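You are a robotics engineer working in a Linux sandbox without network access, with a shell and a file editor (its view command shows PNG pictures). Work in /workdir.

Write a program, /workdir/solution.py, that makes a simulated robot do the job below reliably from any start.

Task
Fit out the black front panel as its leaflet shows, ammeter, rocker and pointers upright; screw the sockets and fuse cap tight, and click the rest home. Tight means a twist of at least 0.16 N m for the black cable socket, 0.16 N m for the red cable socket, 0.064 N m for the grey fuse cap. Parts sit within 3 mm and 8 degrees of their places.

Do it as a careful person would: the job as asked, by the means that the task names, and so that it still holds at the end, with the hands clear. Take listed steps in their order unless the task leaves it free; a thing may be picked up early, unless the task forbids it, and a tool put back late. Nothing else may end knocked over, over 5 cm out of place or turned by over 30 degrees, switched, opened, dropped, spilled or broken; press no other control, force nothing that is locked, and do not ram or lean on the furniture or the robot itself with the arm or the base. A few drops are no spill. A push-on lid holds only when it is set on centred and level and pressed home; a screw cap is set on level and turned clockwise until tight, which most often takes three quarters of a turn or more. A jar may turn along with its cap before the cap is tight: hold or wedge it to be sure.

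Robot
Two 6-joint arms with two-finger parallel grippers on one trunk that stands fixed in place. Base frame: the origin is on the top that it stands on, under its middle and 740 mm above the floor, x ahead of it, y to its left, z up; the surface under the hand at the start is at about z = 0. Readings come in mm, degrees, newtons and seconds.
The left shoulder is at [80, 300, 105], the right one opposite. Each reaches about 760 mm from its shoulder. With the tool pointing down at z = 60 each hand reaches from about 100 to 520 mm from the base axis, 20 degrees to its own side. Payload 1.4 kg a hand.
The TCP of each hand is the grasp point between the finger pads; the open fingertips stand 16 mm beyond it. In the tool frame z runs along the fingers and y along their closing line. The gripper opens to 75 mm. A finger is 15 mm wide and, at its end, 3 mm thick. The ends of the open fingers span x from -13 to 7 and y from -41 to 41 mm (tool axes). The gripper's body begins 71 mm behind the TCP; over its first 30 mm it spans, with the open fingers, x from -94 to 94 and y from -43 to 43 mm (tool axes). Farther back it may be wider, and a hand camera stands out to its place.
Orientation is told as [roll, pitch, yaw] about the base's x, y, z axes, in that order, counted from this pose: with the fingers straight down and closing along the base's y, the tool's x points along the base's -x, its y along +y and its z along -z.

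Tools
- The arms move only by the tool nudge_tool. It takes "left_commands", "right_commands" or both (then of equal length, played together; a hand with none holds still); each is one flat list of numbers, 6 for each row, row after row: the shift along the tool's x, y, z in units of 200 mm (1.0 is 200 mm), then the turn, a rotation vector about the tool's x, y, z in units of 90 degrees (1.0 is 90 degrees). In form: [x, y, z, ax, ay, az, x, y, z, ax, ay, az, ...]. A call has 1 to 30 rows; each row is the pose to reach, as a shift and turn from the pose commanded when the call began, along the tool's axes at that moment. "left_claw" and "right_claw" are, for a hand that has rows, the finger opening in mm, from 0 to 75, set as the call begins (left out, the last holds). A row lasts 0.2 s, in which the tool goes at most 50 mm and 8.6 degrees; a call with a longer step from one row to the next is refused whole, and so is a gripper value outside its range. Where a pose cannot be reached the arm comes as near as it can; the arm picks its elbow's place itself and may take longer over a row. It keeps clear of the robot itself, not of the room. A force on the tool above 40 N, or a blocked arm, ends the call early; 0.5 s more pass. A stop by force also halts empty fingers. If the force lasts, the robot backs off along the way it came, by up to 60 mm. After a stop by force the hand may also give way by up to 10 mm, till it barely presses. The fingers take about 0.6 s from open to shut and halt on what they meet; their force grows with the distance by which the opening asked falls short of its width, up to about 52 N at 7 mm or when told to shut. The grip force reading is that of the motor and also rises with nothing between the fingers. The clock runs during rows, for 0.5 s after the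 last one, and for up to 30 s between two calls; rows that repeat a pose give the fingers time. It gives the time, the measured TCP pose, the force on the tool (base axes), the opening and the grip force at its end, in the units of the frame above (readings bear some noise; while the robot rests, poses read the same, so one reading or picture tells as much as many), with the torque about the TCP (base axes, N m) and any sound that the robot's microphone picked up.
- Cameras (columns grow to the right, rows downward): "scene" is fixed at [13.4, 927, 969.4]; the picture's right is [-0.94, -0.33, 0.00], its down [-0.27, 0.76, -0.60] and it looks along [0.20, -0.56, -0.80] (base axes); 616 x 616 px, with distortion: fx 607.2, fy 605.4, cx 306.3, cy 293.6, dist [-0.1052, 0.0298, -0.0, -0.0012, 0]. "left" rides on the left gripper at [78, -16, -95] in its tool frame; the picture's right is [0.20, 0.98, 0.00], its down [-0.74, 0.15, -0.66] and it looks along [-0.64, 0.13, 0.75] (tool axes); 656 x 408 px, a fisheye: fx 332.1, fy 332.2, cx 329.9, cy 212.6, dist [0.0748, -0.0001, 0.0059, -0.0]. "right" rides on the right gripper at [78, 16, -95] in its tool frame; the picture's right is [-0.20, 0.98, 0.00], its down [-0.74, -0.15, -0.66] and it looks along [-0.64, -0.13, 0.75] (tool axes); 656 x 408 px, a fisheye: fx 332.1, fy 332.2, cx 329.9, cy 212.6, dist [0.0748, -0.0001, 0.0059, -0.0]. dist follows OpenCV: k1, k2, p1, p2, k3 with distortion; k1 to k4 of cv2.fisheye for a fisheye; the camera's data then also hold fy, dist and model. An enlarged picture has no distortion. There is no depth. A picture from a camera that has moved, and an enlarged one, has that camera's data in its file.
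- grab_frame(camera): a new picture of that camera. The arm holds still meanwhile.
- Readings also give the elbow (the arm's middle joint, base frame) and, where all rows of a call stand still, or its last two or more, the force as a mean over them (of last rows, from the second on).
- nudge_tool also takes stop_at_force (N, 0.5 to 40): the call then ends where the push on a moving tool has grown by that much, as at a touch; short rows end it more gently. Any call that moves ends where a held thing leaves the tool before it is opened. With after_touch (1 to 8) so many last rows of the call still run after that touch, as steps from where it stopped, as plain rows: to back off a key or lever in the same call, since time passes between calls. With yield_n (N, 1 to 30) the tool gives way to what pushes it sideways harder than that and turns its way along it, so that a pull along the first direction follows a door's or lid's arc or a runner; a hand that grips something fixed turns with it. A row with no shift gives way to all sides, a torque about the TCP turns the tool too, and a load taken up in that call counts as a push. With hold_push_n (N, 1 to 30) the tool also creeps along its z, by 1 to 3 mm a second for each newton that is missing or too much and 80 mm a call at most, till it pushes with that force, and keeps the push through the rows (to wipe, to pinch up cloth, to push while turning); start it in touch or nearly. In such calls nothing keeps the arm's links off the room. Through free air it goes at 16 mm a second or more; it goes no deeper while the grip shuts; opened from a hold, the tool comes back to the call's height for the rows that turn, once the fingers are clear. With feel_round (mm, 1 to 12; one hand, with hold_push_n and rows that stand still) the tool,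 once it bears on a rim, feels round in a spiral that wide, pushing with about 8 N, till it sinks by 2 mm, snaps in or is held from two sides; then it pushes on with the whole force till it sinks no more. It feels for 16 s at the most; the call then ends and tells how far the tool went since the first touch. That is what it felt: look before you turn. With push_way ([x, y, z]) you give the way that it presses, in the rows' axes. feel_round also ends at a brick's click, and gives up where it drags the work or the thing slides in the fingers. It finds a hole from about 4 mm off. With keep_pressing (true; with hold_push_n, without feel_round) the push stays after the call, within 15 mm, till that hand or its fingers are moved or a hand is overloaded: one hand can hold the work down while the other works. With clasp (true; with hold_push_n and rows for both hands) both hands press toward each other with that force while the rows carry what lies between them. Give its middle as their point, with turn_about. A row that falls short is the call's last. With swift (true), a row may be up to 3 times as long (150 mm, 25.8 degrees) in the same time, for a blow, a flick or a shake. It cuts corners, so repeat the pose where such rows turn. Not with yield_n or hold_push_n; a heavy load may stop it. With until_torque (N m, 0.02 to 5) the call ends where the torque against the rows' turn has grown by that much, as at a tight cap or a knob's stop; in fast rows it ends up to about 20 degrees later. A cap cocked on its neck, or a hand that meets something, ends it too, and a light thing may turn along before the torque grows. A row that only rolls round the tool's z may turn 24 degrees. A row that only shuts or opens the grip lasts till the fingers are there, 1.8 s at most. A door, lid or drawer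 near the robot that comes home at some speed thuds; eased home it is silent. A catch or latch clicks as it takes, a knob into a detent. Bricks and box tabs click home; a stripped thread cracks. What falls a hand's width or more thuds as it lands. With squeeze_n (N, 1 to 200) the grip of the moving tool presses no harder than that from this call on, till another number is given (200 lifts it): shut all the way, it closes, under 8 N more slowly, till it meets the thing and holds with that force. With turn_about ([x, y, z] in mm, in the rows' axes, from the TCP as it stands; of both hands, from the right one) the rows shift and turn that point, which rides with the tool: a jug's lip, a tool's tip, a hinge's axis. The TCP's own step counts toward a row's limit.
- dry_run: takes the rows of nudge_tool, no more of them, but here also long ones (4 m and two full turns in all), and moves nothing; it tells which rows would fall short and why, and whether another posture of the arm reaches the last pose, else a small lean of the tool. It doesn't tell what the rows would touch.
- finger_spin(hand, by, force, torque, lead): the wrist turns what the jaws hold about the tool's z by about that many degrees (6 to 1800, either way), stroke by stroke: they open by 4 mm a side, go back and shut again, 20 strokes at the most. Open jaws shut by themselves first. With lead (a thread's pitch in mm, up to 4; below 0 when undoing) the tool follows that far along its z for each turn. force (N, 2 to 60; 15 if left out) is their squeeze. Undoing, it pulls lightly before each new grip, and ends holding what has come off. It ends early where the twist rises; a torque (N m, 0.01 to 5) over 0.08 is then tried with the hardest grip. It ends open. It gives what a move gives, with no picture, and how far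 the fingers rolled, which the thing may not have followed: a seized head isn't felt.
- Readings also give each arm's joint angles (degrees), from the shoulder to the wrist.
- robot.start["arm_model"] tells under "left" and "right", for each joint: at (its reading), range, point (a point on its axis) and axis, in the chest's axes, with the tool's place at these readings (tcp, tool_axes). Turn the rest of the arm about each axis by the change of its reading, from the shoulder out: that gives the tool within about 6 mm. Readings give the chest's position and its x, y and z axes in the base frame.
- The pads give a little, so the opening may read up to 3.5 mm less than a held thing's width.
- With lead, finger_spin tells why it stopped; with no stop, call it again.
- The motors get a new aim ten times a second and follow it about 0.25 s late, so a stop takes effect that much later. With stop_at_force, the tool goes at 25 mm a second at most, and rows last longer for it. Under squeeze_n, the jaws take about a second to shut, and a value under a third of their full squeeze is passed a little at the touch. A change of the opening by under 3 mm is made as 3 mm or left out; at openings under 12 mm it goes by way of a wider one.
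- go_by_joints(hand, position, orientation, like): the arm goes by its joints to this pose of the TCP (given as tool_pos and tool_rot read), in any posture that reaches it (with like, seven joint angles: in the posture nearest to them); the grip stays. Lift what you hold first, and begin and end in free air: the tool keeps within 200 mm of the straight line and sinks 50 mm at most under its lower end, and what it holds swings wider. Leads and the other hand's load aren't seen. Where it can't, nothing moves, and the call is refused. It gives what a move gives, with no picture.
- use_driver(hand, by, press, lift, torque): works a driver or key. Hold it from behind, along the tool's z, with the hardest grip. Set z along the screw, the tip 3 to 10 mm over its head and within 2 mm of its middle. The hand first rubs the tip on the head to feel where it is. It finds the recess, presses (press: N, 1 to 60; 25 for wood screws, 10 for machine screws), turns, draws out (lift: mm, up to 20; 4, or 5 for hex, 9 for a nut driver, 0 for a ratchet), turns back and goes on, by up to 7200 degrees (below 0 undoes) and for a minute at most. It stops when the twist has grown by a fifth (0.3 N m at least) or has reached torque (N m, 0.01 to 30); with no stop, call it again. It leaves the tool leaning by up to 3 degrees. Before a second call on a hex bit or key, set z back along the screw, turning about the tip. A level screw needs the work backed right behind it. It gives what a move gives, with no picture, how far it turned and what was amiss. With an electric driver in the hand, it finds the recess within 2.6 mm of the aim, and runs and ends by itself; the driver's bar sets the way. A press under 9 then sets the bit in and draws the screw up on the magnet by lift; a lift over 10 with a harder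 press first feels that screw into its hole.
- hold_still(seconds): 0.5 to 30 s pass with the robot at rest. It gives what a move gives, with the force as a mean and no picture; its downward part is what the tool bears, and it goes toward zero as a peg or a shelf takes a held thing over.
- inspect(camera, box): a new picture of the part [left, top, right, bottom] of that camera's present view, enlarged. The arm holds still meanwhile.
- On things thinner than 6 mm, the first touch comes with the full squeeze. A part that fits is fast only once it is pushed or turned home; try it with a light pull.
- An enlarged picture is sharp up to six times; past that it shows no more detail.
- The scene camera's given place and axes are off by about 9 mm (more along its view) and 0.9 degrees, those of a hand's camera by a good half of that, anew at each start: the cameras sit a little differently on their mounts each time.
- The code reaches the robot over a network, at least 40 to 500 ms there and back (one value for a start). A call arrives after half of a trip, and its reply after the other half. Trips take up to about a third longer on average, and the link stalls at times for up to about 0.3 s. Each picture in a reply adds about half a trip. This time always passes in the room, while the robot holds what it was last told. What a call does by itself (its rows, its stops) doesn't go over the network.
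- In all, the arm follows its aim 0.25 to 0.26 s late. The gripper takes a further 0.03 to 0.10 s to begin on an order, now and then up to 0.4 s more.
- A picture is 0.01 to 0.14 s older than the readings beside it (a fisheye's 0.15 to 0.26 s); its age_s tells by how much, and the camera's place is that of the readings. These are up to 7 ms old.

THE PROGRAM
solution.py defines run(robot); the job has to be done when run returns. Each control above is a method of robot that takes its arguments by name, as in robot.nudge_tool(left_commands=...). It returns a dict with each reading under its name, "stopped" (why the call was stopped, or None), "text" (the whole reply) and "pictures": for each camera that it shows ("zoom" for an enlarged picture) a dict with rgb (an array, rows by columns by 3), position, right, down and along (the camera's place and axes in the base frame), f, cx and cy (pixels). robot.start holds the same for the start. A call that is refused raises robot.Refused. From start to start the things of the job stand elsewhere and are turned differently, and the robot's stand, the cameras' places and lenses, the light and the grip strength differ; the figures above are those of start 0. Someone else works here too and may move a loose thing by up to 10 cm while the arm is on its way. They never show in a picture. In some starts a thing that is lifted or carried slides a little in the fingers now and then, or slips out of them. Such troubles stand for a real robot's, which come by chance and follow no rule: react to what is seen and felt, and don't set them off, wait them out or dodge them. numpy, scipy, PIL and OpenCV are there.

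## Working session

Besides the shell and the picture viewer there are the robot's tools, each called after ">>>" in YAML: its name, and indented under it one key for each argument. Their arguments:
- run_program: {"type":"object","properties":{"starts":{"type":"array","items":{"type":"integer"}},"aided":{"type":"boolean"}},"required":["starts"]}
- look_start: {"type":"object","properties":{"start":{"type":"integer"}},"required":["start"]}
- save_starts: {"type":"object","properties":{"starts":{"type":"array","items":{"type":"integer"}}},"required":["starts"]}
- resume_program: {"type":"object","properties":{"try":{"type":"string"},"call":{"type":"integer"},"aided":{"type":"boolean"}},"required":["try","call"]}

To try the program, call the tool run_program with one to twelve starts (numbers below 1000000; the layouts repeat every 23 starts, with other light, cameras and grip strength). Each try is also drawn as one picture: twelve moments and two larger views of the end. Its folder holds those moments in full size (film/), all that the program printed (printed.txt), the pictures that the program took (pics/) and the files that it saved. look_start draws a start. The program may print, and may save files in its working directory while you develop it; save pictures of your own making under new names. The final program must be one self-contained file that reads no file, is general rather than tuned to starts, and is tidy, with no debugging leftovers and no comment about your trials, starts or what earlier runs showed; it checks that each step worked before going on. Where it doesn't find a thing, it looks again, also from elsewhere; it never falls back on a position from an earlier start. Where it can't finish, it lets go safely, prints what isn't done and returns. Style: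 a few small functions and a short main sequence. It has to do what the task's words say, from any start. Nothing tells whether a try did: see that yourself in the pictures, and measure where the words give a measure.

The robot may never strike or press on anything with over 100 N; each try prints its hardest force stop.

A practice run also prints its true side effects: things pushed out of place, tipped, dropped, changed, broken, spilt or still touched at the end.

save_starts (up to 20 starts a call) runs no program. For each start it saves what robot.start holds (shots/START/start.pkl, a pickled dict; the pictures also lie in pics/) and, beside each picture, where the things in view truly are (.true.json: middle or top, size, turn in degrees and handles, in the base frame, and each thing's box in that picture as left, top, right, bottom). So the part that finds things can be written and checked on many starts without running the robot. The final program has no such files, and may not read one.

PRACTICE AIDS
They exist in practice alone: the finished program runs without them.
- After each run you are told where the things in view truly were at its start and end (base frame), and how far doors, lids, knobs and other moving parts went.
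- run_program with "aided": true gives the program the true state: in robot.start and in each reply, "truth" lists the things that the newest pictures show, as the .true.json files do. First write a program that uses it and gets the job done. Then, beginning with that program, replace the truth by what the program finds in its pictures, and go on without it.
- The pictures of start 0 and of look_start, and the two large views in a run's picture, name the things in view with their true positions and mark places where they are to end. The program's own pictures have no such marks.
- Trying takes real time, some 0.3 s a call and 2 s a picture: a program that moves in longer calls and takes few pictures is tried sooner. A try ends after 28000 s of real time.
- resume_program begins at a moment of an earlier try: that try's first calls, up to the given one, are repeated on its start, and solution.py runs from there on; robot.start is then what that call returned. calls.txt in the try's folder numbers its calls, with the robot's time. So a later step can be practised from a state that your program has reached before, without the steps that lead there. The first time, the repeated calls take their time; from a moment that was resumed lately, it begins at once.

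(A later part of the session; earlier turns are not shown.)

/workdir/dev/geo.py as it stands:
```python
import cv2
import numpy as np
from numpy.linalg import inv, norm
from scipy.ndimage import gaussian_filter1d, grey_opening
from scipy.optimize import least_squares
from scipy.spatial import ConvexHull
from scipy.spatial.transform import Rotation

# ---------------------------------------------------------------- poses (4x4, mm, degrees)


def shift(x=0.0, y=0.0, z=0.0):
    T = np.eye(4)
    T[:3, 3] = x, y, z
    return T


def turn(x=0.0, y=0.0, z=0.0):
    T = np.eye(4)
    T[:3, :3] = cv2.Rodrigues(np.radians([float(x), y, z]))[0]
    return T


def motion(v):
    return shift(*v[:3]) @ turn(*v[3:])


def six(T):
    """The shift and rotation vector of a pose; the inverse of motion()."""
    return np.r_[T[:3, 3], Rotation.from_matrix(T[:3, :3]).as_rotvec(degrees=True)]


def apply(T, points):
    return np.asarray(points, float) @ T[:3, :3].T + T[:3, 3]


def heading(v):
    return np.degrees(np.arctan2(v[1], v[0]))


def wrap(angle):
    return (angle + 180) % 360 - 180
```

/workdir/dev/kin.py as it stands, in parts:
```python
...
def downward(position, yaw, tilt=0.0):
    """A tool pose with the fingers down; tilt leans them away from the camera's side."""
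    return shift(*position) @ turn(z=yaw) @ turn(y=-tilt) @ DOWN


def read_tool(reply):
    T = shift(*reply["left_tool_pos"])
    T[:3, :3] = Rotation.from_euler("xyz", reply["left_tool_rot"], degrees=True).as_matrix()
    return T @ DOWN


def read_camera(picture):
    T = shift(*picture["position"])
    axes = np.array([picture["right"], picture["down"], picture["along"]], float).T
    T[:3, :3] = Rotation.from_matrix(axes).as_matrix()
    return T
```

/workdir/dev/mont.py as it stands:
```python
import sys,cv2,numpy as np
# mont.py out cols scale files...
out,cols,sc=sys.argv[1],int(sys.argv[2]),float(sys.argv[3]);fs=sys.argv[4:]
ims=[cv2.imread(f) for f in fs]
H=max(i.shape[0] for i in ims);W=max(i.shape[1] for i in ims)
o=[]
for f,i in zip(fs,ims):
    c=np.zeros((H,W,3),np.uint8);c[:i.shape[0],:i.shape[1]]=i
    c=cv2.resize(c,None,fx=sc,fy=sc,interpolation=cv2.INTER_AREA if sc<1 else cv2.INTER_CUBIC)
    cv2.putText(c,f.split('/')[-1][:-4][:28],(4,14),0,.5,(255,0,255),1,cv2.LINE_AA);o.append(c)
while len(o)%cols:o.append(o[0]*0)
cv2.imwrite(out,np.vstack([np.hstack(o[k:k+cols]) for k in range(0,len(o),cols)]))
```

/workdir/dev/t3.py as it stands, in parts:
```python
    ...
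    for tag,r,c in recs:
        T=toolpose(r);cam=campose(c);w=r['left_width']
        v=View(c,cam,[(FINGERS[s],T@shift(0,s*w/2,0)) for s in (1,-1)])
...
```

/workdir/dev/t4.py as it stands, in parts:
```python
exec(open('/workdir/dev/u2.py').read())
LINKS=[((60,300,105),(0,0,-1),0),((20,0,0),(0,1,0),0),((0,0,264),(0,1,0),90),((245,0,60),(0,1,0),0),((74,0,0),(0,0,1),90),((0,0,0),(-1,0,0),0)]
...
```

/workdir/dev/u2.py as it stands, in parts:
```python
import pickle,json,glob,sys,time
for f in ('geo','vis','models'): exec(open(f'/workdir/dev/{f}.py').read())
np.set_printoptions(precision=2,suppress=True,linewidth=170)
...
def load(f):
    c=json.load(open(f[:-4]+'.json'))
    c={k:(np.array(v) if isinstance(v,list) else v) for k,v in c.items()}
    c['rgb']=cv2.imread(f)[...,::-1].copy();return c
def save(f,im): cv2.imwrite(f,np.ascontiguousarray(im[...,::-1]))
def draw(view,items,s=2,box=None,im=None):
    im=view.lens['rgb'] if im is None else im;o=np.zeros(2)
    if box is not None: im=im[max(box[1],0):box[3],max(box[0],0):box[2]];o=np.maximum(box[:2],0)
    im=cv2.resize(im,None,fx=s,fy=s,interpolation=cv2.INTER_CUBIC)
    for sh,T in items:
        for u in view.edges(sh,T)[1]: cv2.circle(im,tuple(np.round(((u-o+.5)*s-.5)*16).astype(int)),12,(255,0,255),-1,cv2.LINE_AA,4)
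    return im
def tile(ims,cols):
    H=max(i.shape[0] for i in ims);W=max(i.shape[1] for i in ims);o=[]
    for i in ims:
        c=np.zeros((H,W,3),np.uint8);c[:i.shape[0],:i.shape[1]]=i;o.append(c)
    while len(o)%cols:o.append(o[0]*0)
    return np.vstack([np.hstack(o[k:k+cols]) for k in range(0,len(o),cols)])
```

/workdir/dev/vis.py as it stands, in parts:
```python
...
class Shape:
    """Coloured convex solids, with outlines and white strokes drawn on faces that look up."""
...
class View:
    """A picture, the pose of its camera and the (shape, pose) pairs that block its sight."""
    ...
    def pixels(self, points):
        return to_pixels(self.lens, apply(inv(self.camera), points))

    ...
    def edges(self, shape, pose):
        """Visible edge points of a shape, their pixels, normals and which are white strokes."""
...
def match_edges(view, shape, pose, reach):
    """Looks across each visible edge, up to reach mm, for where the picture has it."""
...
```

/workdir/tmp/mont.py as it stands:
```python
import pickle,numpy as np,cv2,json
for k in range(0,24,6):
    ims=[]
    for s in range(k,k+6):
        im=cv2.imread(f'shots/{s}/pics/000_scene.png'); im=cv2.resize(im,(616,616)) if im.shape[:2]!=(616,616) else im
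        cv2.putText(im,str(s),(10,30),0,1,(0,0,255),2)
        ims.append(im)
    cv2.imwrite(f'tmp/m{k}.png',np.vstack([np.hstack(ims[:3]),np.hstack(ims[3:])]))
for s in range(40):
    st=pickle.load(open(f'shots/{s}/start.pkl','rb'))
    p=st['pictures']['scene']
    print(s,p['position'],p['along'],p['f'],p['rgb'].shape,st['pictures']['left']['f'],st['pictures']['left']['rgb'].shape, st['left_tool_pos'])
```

```bash
cd /workdir; cut -c1-230 runs/011_start0/log.txt; python3 dev/mont.py tmp/a.png 3 .8 runs/011_start0/pics/*zoom.png
```

```text
80 0 0 [ -0.  -31.6 151.4  60.3  90.   -0. ] left hand would fall short: row 1, 2 (row 1: the arm would meet the robot's body; short by 5.0 mm and 0.0 degrees; no clear posture reaches the last pose from here)
80 30 0 [-10.6 -32.8 151.9  61.   90.   19.4] left hand would fall short: row 2 (row 2: the arm would meet the robot's body; short by 100.0 mm and 0.0 degrees; no clear posture reaches the last pose from here; it does with the too
80 60 0 [-20.5 -36.4 153.3  63.2  90.   39.5] left hand would fall short: row 1, 2 (row 1: the arm would meet the robot's body; short by 23.0 mm and 5.0 degrees; no clear posture reaches the last pose from here; it does with the t
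80 90 0 [-28.8 -42.3 155.2  67.1  90.   61.2] left hand would fall short: row 1, 2 (row 1: the arm would meet the robot's body; short by 30.0 mm and 10.0 degrees; no clear posture reaches the last pose from here)
80 120 0 [-33.3 -50.1 157.   73.   90.   86.7] left hand would fall short: row 1, 2 (row 1: the arm would meet the robot's body; short by 31.0 mm and 15.0 degrees; no clear posture reaches the last pose from here)
80 -30 0 [ 10.6 -32.8 151.9  61.   90.  -19.4] left hand would fall short: row 1, 2 (row 1: the arm would meet the robot's body; short by 5.0 mm and 1.0 degrees; no clear posture reaches the last pose from here; it does with the t
80 -60 0 [ 20.5 -36.4 153.3  63.2  90.  -39.5] left hand would fall short: row 1, 2 (row 1: the arm would meet the robot's body; short by 23.0 mm and 5.0 degrees; no clear posture reaches the last pose from here)
80 -90 0 [ 28.8 -42.3 155.2  67.1  90.  -61.2] left hand would fall short: row 1, 2 (row 1: the arm would meet the robot's body; short by 28.0 mm and 10.0 degrees; no clear posture reaches the last pose from here)
80 -120 0 [ 33.3 -50.1 157.   73.   90.  -86.7] left hand would fall short: row 1, 2 (row 1: the arm would meet the robot's body; short by 30.0 mm and 14.0 degrees; no clear posture reaches the last pose from here)
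80 0 -20 [ -0.   -6.2 142.8  63.4  90.   -0. ] left hand would fall short: row 1, 2 (row 1: joint 4 at its end (1 is at the shoulder); short by 11.0 mm and 1.0 degrees; no clear posture reaches the last pose from here; it does wit
80 0 -35 [ -0.   10.9 136.   68.1  90.   -0. ] left hand would fall short: row 1, 2 (row 1: joint 4 at its end (1 is at the shoulder); short by 106.0 mm and 14.0 degrees; no clear posture reaches the last pose from here; it does w
100 0 0 [ -0.  -25.7 148.5  57.1  90.   -0. ] left hand would fall short: row 2 (row 2: the arm would meet the robot's body; short by 86.0 mm and 0.0 degrees; no clear posture reaches the last pose from here; it does with the tool
100 30 0 [ -9.1 -26.9 149.2  57.7  90.   20.9] left hand would fall short: row 2 (row 2: the arm would meet the robot's body; short by 4.0 mm and 0.0 degrees; no clear posture reaches the last pose from here; it does with the tool
100 60 0 [-17.3 -30.5 150.9  59.6  90.   42.7] left hand would fall short: row 1, 2 (row 1: the arm would meet the robot's body; short by 6.0 mm and 1.0 degrees; no clear posture reaches the last pose from here; it does with the t
100 90 0 [-23.7 -36.3 153.2  63.1  90.   66.3] left hand would fall short: row 1, 2 (row 1: the arm would meet the robot's body; short by 9.0 mm and 3.0 degrees; no clear posture reaches the last pose from here; it does with the t
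100 120 0 [-26.  -43.9 155.6  68.3  90.   94. ] left hand would fall short: row 1, 2 (row 1: joint 4 at its end (1 is at the shoulder); short by 12.0 mm and 6.0 degrees; no clear posture reaches the last pose from here)
100 -30 0 [  9.1 -26.9 149.2  57.7  90.  -20.9] left hand would fall short: row 2 (row 2: the arm would meet the robot's body; short by 71.0 mm and 0.0 degrees; no clear posture reaches the last pose from here; it does with the to
100 -60 0 [ 17.3 -30.5 150.9  59.6  90.  -42.7] left hand would fall short: row 1, 2 (row 1: the arm would meet the robot's body; short by 6.0 mm and 1.0 degrees; no clear posture reaches the last pose from here; it does with the 
100 -90 0 [ 23.7 -36.3 153.2  63.1  90.  -66.3] left hand would fall short: row 1, 2 (row 1: the arm would meet the robot's body; short by 7.0 mm and 3.0 degrees; no clear posture reaches the last pose from here; it does with the 
100 -120 0 [ 26.  -43.9 155.6  68.3  90.  -94. ] left hand would fall short: row 1, 2 (row 1: joint 4 at its end (1 is at the shoulder); short by 11.0 mm and 5.0 degrees; no clear posture reaches the last pose from here)
100 0 -20 [ -0.   -1.6 138.6  63.   90.   -0. ] left hand would fall short: row 2 (row 2: the arm would meet the robot's body; short by 46.0 mm and 0.0 degrees; no clear posture reaches the last pose from here; it does with the to
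100 0 -35 [ -0.   14.6 131.2  69.2  90.   -0. ] left hand would fall short: row 1 (row 1: joint 4 at its end (1 is at the shoulder); short by 106.0 mm and 16.0 degrees; another posture of the arm reaches the last pose)
130 0 0 [ -0.  -17.4 143.7  53.7  90.   -0. ] left hand would fall short: row 2 (row 2: the arm would meet the robot's body; short by 57.0 mm and 0.0 degrees; no clear posture reaches the last pose from here; it does with the tool
130 30 0 [ -7.5 -18.6 144.5  54.1  90.   22.5] every row is in reach
130 60 0 [-14.1 -22.1 146.6  55.5  90.   45.9] every row is in reach
130 90 0 [-18.7 -27.6 149.5  58.1  90.   71.3] left hand would fall short: row 2 (row 2: the arm would meet the robot's body; short by 35.0 mm and 0.0 degrees; no clear posture reaches the last pose from here; it does with the too
130 120 0 [-19.4 -34.6 152.6  62.   90.  100.6] left hand would fall short: row 2 (row 2: the arm would meet the robot's body; short by 76.0 mm and 0.0 degrees; no clear posture reaches the last pose from here; it does with the to
130 -30 0 [  7.5 -18.6 144.5  54.1  90.  -22.5] left hand would fall short: row 2 (row 2: the arm would meet the robot's body; short by 50.0 mm and 0.0 degrees; no clear posture reaches the last pose from here; it does with the to
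130 -60 0 [ 14.1 -22.1 146.6  55.5  90.  -45.9] every row is in reach
130 -90 0 [ 18.7 -27.6 149.5  58.1  90.  -71.3] left hand would fall short: row 2 (row 2: the arm would meet the robot's body; short by 28.0 mm and 0.0 degrees; another posture of the arm reaches the last pose)
130 -120 0 [  19.4  -34.6  152.6   62.    90.  -100.6] left hand would fall short: row 2 (row 2: the arm would meet the robot's body; short by 76.0 mm and 0.0 degrees; no clear posture reaches the last pose from here; it does with
130 0 -20 [ -0.    4.8 132.   63.3  90.   -0. ] every row is in reach
130 0 -35 [ -0.   20.  123.6  71.4  90.   -0. ] left hand would fall short: row 1 (row 1: joint 4 at its end (1 is at the shoulder); short by 113.0 mm and 19.0 degrees; another posture of the arm reaches the last pose)
160 0 0 [ -0.   -9.9 138.2  51.7  90.   -0. ] left hand would fall short: row 2 (row 2: the arm would meet the robot's body; short by 8.0 mm and 0.0 degrees; no clear posture reaches the last pose from here; it does with the tool 
160 30 0 [ -6.3 -11.  139.1  51.9  90.   23.7] every row is in reach
160 60 0 [-11.8 -14.3 141.6  52.8  90.   48.2] every row is in reach
160 90 0 [-15.4 -19.5 145.1  54.5  90.   74.6] every row is in reach
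160 120 0 [-15.4 -25.9 148.7  57.2  90.  104.6] every row is in reach
160 -30 0 [  6.3 -11.  139.1  51.9  90.  -23.7] every row is in reach
160 -60 0 [ 11.8 -14.3 141.6  52.8  90.  -48.2] every row is in reach
160 -90 0 [ 15.4 -19.5 145.1  54.5  90.  -74.6] every row is in reach
160 -120 0 [  15.4  -25.9  148.7   57.2   90.  -104.6] every row is in reach
160 0 -20 [ -0.   10.8 124.9  64.3  90.   -0. ] every row is in reach
160 0 -35 [ -0.   25.3 115.6  74.1  90.   -0. ] left hand would fall short: row 1 (row 1: joint 4 at its end (1 is at the shoulder); short by 107.0 mm and 21.0 degrees; another posture of the arm reaches the last pose)
```

```bash
cd /workdir; cat > dev/e5.py <<'E'
np.set_printoptions(precision=1,suppress=True,linewidth=170)
import re
def rows(frm,poses): return [float(x) for T in poses for x in six(inv(frm)@T)/[200,200,200,90,90,90]]
def extra(r): return ' / '.join(l for l in r['text'].split('\n') if not l.startswith(('left_','right_','chest','clock')))
def run(robot):
    import pickle
    recs=[];log=open('log.txt','w')
    r=robot.go_by_joints(hand='left',position=[330,130,150],orientation=[0,0,-60]);print(extra(r))
    for w in (75,40,12,0):
        r=robot.nudge_tool(left_commands=[0]*24,left_claw=w)
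        for box in ([200,60,440,300],[130,8,530,408]):
            c=robot.inspect(camera='left',box=box)['pictures']['zoom'];recs.append(({k:v for k,v in r.items() if k!='pictures'},c))
    pickle.dump(recs,open('recs.pkl','wb'))
    r=robot.go_by_joints(hand='left',position=[300,300,120],orientation=[0,0,0])
    T=downward((300,300,120),0)
    for w in (30,60):
      robot.nudge_tool(left_commands=[0]*24,left_claw=w)
      for tilt in (0,-10,-20,-30,-40):
        out=[]
        for yaw in range(-105,106,15):
            rs=[180,150,130,120,110,100,90,80,70,60]
            d=robot.dry_run(left_commands=rows(T,[downward((60+r,300,20),yaw,tilt) for r in rs]))['text']
            m=re.search(r'short: row (\d+)',d);k=int(m.group(1))-1 if m else len(rs)
            out.append('%4s'%(rs[k-1] if k else '-')+('j' if 'joint' in d else ' '))
        print(w,tilt,''.join(out),file=log)
E
cat dev/geo.py dev/kin.py dev/e5.py > solution.py
```

```text
(no output)
```

>>> run_program:
  starts: [0]
  aided: true

```text
start 0: the program ran to its end; ended at 50 s after 166 calls; force stops 0; side effects: none; picture: runs/012_start0/film.png
truly, at the start (base frame, mm): panel fuse middle [250.0, 160.0, 19.0], turned 104.0 degrees; ammeter middle [388.0, 633.0, 18.0], turned -103.0 degrees; mains rocker middle [363.0, 223.0, 17.0], turned -92.0 degrees; green lamp lens middle [132.0, 339.0, 8.0], turned 52.0 degrees; yellow lamp lens middle [454.0, 132.0, 8.0], turned 40.0 degrees; black cable socket middle [409.0, 738.0, 17.0], turned -79.0 degrees; red cable socket middle [100.0, 463.0, 17.0], turned 90.0 degrees; grey fuse cap middle [166.0, 605.0, 10.0], turned -132.0 degrees; red pointer knob middle [278.0, 700.0, 11.0], turned -130.0 degrees; blue pointer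 knob middle [426.0, 283.0, 11.0], turned -34.0 degrees; red scrap tray middle [300.0, -340.0, 15.0], turned -90.0 degrees; red guard knob middle [220.0, -235.0, 9.0], turned 180.0 degrees; panel leaflet middle [568.0, 458.0, 133.0], turned -93.0 degrees; drive leaflet middle [579.0, -125.0, 133.0], turned -90.0 degrees; worn drive roller middle [410.0, 45.0, 6.0], turned -90.0 degrees; yellow roller knob middle [340.0, 45.0, 9.0], turned 180.0 degrees
truly, at the end (base frame, mm): panel fuse middle [250.0, 160.0, 19.0], turned 104.0 degrees; ammeter middle [388.0, 633.0, 18.0], turned -103.0 degrees; mains rocker middle [363.0, 223.0, 17.0], turned -92.0 degrees; green lamp lens middle [132.0, 339.0, 8.0], turned 52.0 degrees; yellow lamp lens middle [454.0, 132.0, 8.0], turned 40.0 degrees; black cable socket middle [409.0, 738.0, 17.0], turned -79.0 degrees; red cable socket middle [100.0, 463.0, 17.0], turned 90.0 degrees; grey fuse cap middle [166.0, 605.0, 10.0], turned -132.0 degrees; red pointer knob middle [278.0, 700.0, 11.0], turned -130.0 degrees; blue pointer knob middle [426.0, 283.0, 11.0], turned -34.0 degrees; red scrap tray middle [300.0, -340.0, 15.0], turned -90.0 degrees; red guard knob middle [220.0, -235.0, 9.0], turned 180.0 degrees; drive leaflet middle [579.0, -125.0, 133.0], turned -90.0 degrees; clear roller guard middle [215.0, -115.0, 6.0], turned -90.0 degrees; yellow roller knob middle [340.0, 45.0, 9.0], turned 180.0 degrees; new drive roller middle [250.0, 45.0, 6.0], turned -65.0 degrees
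```

```bash
cd /workdir; cut -c1-230 runs/012_start0/log.txt; python3 dev/mont.py tmp/a.png 3 .8 $(ls runs/012_start0/pics/*zoom.png | head -6)
```

```text
30 0  120  110  110  100  130  180  180  180  150  110  100  110  110  110  120 
30 -10  110  100  100  100  130  150  150  150  120   90   80  100  100  110  120 
30 -20  110  100   90  100  120  130  130  120  100   80   70   80  100  110  120 
30 -30  110   90   90  110  110  110  110  110   90   70   60   70   80  100  110 
30 -40  110   90  100  100  100   90   90   90   80   70   60   60   70   90  110 
60 0  130  120  120  110  130  180  180  180  150  110  100  120  120  130  130 
60 -10  130  120  120  100  130  150  150  150  120   90   90  100  120  120  130 
60 -20  130  120  110  100  120  130  130  120  100   80   70   90  110  120  130 
60 -30  130  110  100  110  110  110  110  110   90   70   70   80  100  110  120 
60 -40  130  100  100  100  100   90   90   90   80   70   70   80   90  100  120 
```

View /workdir/tmp/a.png

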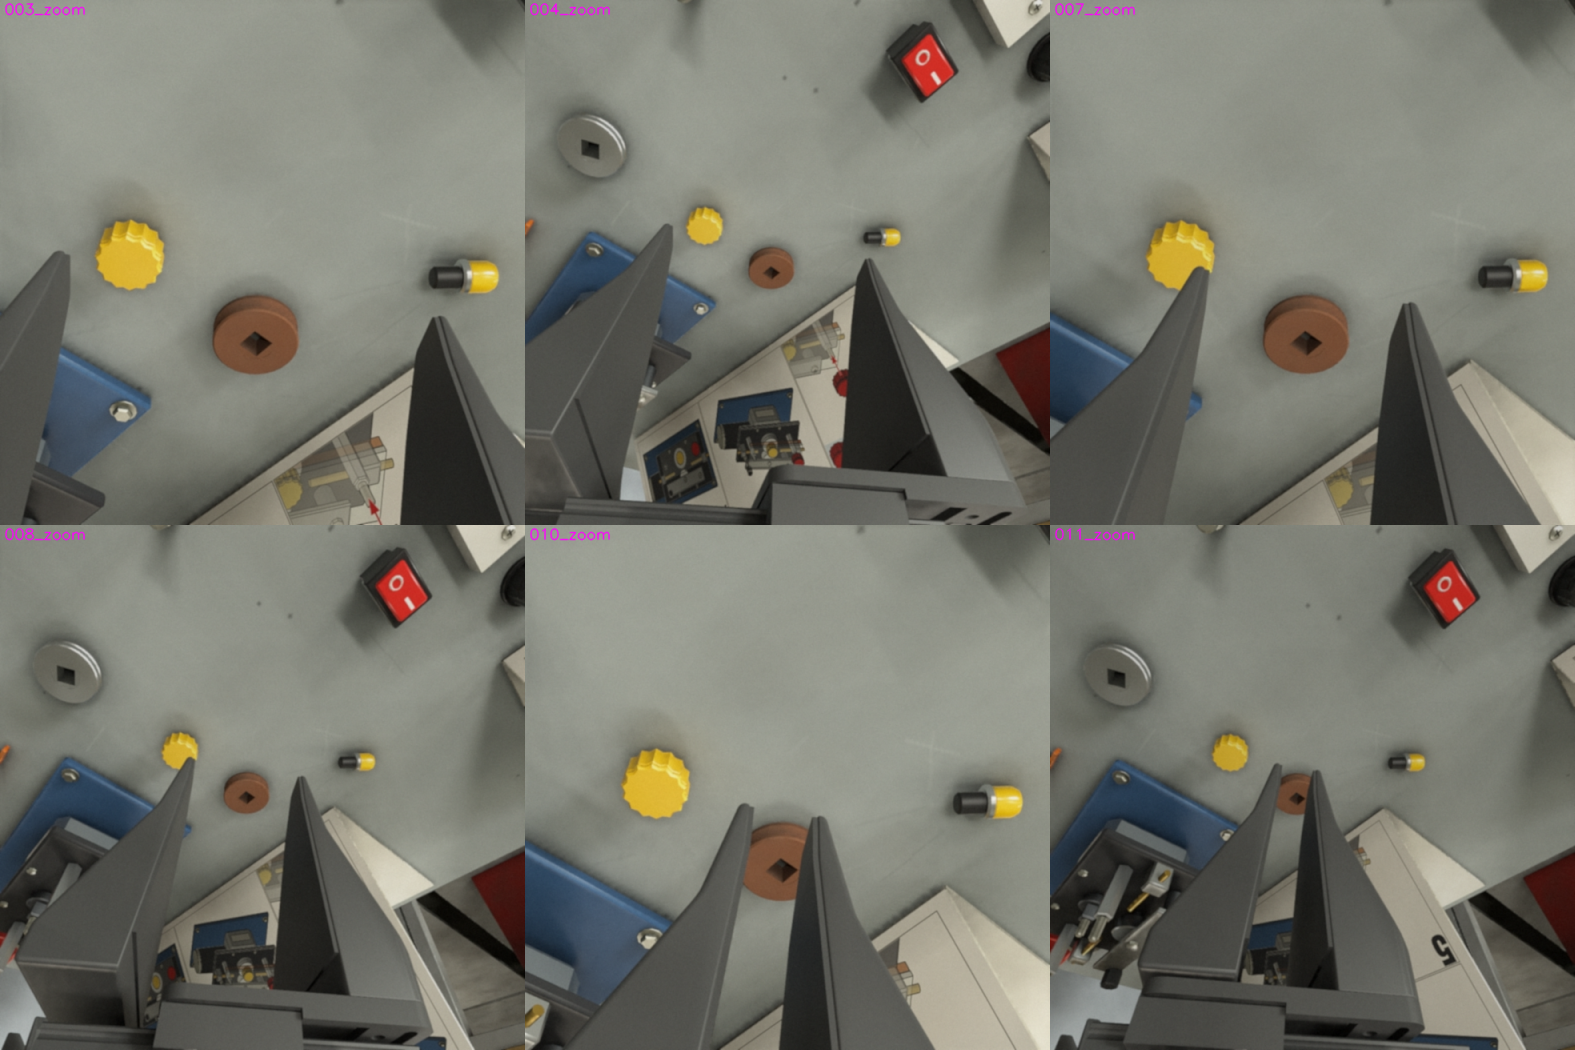

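```bash
cd /workdir; python3 - <<'E'
s=open('dev/u2.py').read().replace("('geo','vis','models')","('geo','kin','vis','models')")
s+='''
from scipy.spatial import cKDTree
def fit_params(build,x0,sig,reaches=(2,1,.6,.4,.3),step=.02,verbose=True):
    """build(x)-> list of (view,shape,pose)"""
    x0=np.array(x0,float);x=x0.copy();sig=np.array(sig,float)
    for reach in reaches:
        data=[]
        for v,sh,T in build(x):
            m=match_edges(v,sh,T,reach);p,n,aim,w,spread=m
            u=v.pixels(apply(T,p));data.append((u+n*(aim-(u*n).sum(1))[:,None],n,w,spread))
        def res(x):
            o=[]
            for (v,sh,T),(m,n,w,spread) in zip(build(x),data):
                _,u,a,_=v.edges(sh,T)
                f=lambda n:np.c_[n[:,0]**2-n[:,1]**2,2*n[:,0]*n[:,1]]*15
                _,i=cKDTree(np.c_[u,f(a)]).query(np.c_[m,f(n)]);o.append(((m-u[i])*a[i]).sum(1)*np.sign((a[i]*n).sum(1))/spread)
            return np.concatenate(o)
        w=np.concatenate([d[2] for d in data]);e=res(x)
        J=np.array([np.clip((res(x+step*d)-e)/step,-60,60) for d in np.eye(len(x))]).T;dx=np.zeros(len(x));Pm=np.diag(3/sig**2)
        for _ in range(8):
            t=w/(1+(e+J@dx)**2);dx=-np.linalg.solve((J.T*t)@J+Pm,(J.T*t)@e+Pm@(x-x0))
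        x+=dx
    if verbose: print('support',np.mean(w*(abs(e+J@dx)<2)).round(2),'sd',np.sqrt(np.diag(inv((J.T*t)@J+Pm))))
    return x
'''
open('dev/u2.py','w').write(s)
E
cat > dev/t5.py <<'E'
exec(open('/workdir/dev/u2.py').read())
recs=pickle.load(open('runs/012_start0/recs.pkl','rb'))
print([r['left_width'] for r,c in recs], inv(read_tool(recs[0][0]))@read_camera(recs[0][1]))
def fing(s,x):
    xa,t0,xb,xc,y0,t1,t2=x
    return Shape([('dark',np.array([[a,s*b,c] for a,b,c in [(xa,0,16),(7,0,16),(xa,t0,16),(7,t0,16),(xb,y0,-10),(xc,y0,-10),(xb,t2,-10),(xc,t1,-10)]],float))],step=.7)
def cut(sh):
    sh.edges=sh.edges[sh.edges[:,2]>-9];return sh
V=[(r['left_width'],View(c,np.eye(4)),inv(read_tool(r))@read_camera(c)) for r,c in recs[:6:2]]
def build(x):
    F={s:cut(fing(s,x[6:])) for s in (1,-1)}
    return [(v,F[s],inv(M@motion(x[:6]))@shift(0,s*w/2,0)) for w,v,M in V for s in (1,-1)]
x=np.array([6.85,-5.6,-2.76,.26,.33,-.06,-5,3,-26,8,0,6,6])
ims=[draw(v,[(sh,T) for vv,sh,T in build(x) if vv is v],1,[0,250,656,600]) for w,v,M in V]
x=fit_params(build,x,[10,10,10,.3,.3,.3,2,1,5,3,1,3,3],(6,5,4,3,2,1,.6,.4,.3,.3));print(x)
ims+=[draw(v,[(sh,T) for vv,sh,T in build(x) if vv is v],1,[0,250,656,600]) for w,v,M in V]
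save('tmp/a.png',tile(ims,3))
E
python3 dev/t5.py
```

```text
[75.1, 75.1, 40.0, 40.0, 11.9, 11.9, 0.0, 0.0] [[  0.2   -0.74  -0.64  77.67]
 [  0.98   0.15   0.13 -16.89]
 [ -0.    -0.66   0.75 -95.38]
 [  0.     0.     0.     1.  ]]
support 0.73 sd [0.1  0.39 0.05 0.16 0.04 0.03 0.11 0.02 0.22 0.1  0.02 0.03 1.73]
[  7.27  -7.4   -2.9    0.35   0.17  -0.31  -4.5    3.02 -27.49   7.3    0.56   7.47   6.  ]
```

View /workdir/tmp/a.png

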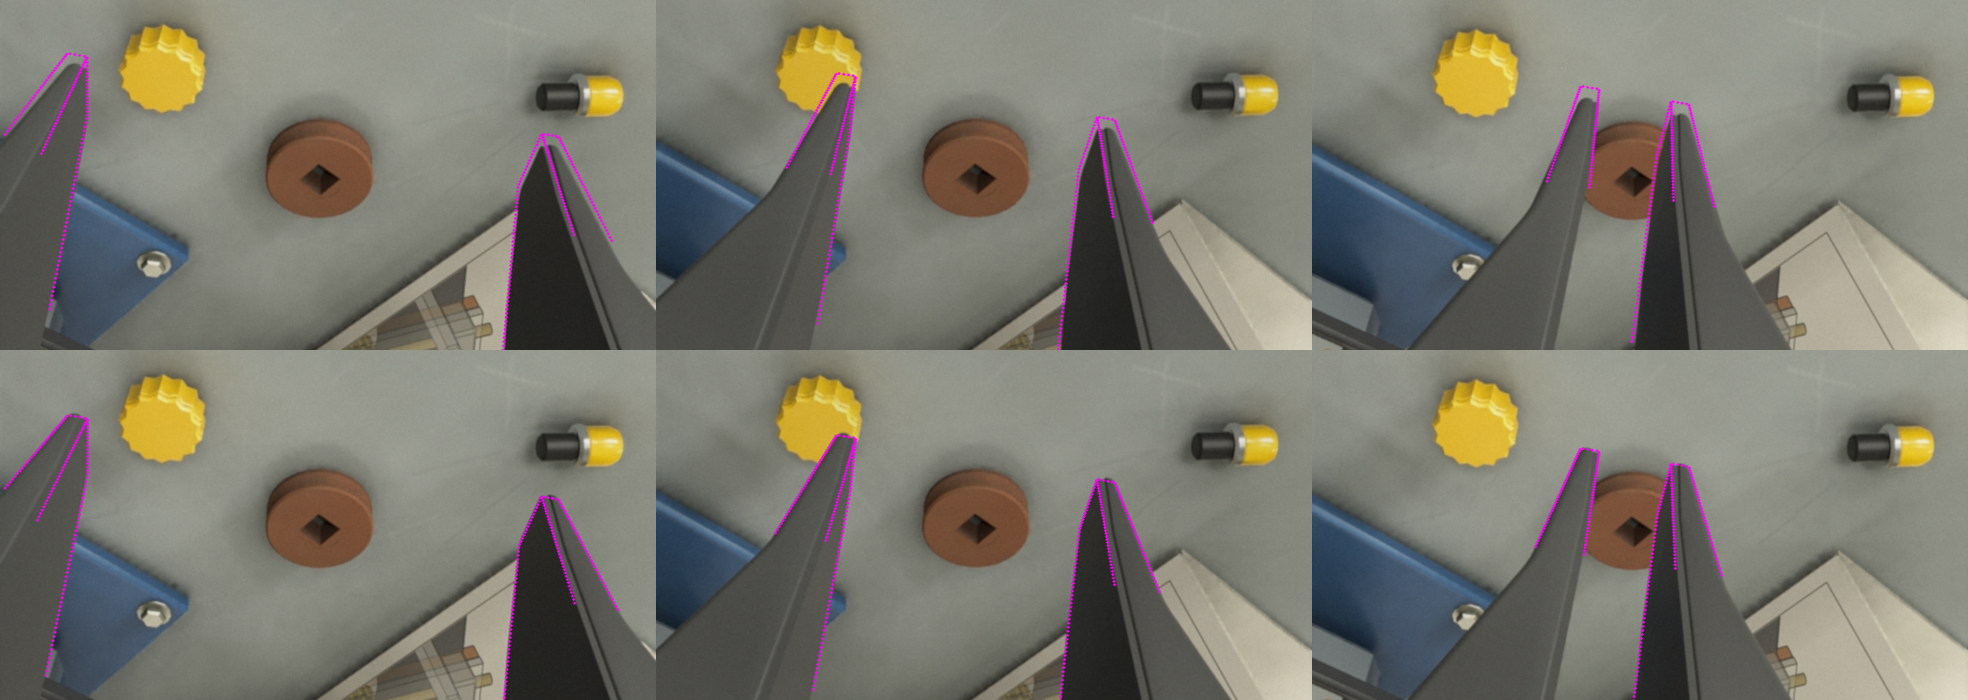

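```bash
cd /workdir; ls; ls dev runs; wc -l dev/*.py; cat dev/geo.py dev/kin.py
```

```text
dev
pics
runs
shots
solution.py
start0
tmp
dev:
e1.py
e2.py
e3.py
e4.py
e5.py
geo.py
kin.py
kin0.py
lib0.py
models.py
mont.py
t1.py
t2.py
t3.py
t4.py
t5.py
u2.py
util.py
vis.py

runs:
002_start1
004_start1
005_start0
006_start0
007_start5
008_start5
009_start29
009_start6
010_start0
010_start29
010_start6
011_start0
012_start0
   16 dev/e1.py
   19 dev/e2.py
    9 dev/e3.py
   29 dev/e4.py
   25 dev/e5.py
   44 dev/geo.py
   78 dev/kin.py
   19 dev/kin0.py
   73 dev/lib0.py
   15 dev/models.py
   12 dev/mont.py
    5 dev/t1.py
   64 dev/t2.py
   18 dev/t3.py
   43 dev/t4.py
   17 dev/t5.py
   49 dev/u2.py
   21 dev/util.py
  194 dev/vis.py
  750 total
import cv2
import numpy as np
from numpy.linalg import inv, norm
from scipy.ndimage import gaussian_filter1d, grey_opening
from scipy.optimize import least_squares
from scipy.spatial import ConvexHull
from scipy.spatial.transform import Rotation

# ---------------------------------------------------------------- poses (4x4, mm, degrees)


def shift(x=0.0, y=0.0, z=0.0):
    T = np.eye(4)
    T[:3, 3] = x, y, z
    return T


def turn(x=0.0, y=0.0, z=0.0):
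    T = np.eye(4)
    T[:3, :3] = cv2.Rodrigues(np.radians([float(x), y, z]))[0]
    return T


def motion(v):
    return shift(*v[:3]) @ turn(*v[3:])


def six(T):
    """The shift and rotation vector of a pose; the inverse of motion()."""
    return np.r_[T[:3, 3], Rotation.from_matrix(T[:3, :3]).as_rotvec(degrees=True)]


def apply(T, points):
    return np.asarray(points, float) @ T[:3, :3].T + T[:3, 3]


def heading(v):
    return np.degrees(np.arctan2(v[1], v[0]))


def wrap(angle):
    return (angle + 180) % 360 - 180


# ---------------------------------------------------------------- the left arm's kinematics

FOOT = np.array([60.0, 300.0, 105.0])
# Each joint: its offset from the joint before, its axis, its reading in the straight posture.
JOINTS = [(FOOT, (0, 0, -1), 0), ((20, 0, 0), (0, 1, 0), 0), ((0, 0, 264), (0, 1, 0), 90),
          ((245, 0, 60), (0, 1, 0), 0), ((74, 0, 0), (0, 0, 1), 90), ((0, 0, 0), (-1, 0, 0), 0)]
LOWEST, HIGHEST = np.array([-148, -88, 2, -88, 2, -118]), np.array([173, 118, 175, 88, 178, 118])
TOOL = shift(166.3, 0, -44) @ turn(y=90)
DOWN = turn(y=180)


def links(q):
    frames, T = [], np.eye(4)
    for (offset, axis, straight), angle in zip(JOINTS, q):
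        T = T @ shift(*offset) @ turn(*np.multiply(axis, angle - straight))
        frames.append(T)
    return frames


def tool_at(q):
    return links(q)[-1] @ TOOL


def joints_for(T):
    """The joint angles for a tool pose (elbow up); NaN where it is out of reach."""
    wrist = (T @ inv(TOOL))[:3, 3] - FOOT
    swing = heading(wrist)
    wrist, z = apply(turn(z=-swing), [wrist, T[:3, 2]])
    pitch = np.radians(90 + wrap(heading((z[0], -z[2])) - 90))
    out, up = wrist[0] - 20 - 74 * np.cos(pitch), wrist[2] + 74 * np.sin(pitch)
    span = np.hypot(out, up)
    cosine = (span ** 2 + 264 ** 2 - 245 ** 2 - 60 ** 2) / (2 * span * 264)
    if abs(cosine) > 1:
        return np.full(6, np.nan)
    lean = np.arctan2(out, up) - np.arccos(cosine)
    fore = np.arctan2(264 * np.cos(lean) - up, out - 264 * np.sin(lean)) + np.arctan2(60, 245)
    q = np.r_[-swing, np.degrees([lean, fore - lean + np.pi / 2, pitch - fore, np.arccos(-z[1])]), 0]
    q[5] = -heading((inv(tool_at(q)) @ T)[:3, 0])
    return q


def slack_of(q):
    """Degrees to the nearest joint limit."""
    return np.nan_to_num(np.minimum(q - LOWEST, HIGHEST - q).min(), nan=-90)


def loads(q):
    """The torque of gravity on each joint, in N m."""
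    frames = links(q)
    masses = [(mass, apply(T, centre)) for T, mass, centre in zip(
        frames, (0, 1.3, 0.9, 0.46, 0.35, 0.55),
        ((0, 0, 0), (0, 0, 132), (122, 0, 54), (55, 0, 54), (35, 0, 0), (75, 0, 0)))]
    torques = []
    for k, (T, (_, axis, _)) in enumerate(zip(frames, JOINTS)):
        lever = sum(mass * (centre - T[:3, 3]) for mass, centre in masses[k:])
        axis = T[:3, :3] @ axis
        torques.append(0.00981 * (axis[1] * lever[0] - axis[0] * lever[1]))
    return np.array(torques)


def downward(position, yaw, tilt=0.0):
    """A tool pose with the fingers down; tilt leans them away from the camera's side."""
    return shift(*position) @ turn(z=yaw) @ turn(y=-tilt) @ DOWN


def read_tool(reply):
    T = shift(*reply["left_tool_pos"])
    T[:3, :3] = Rotation.from_euler("xyz", reply["left_tool_rot"], degrees=True).as_matrix()
    return T @ DOWN


def read_camera(picture):
    T = shift(*picture["position"])
    axes = np.array([picture["right"], picture["down"], picture["along"]], float).T
    T[:3, :3] = Rotation.from_matrix(axes).as_matrix()
    return T
```

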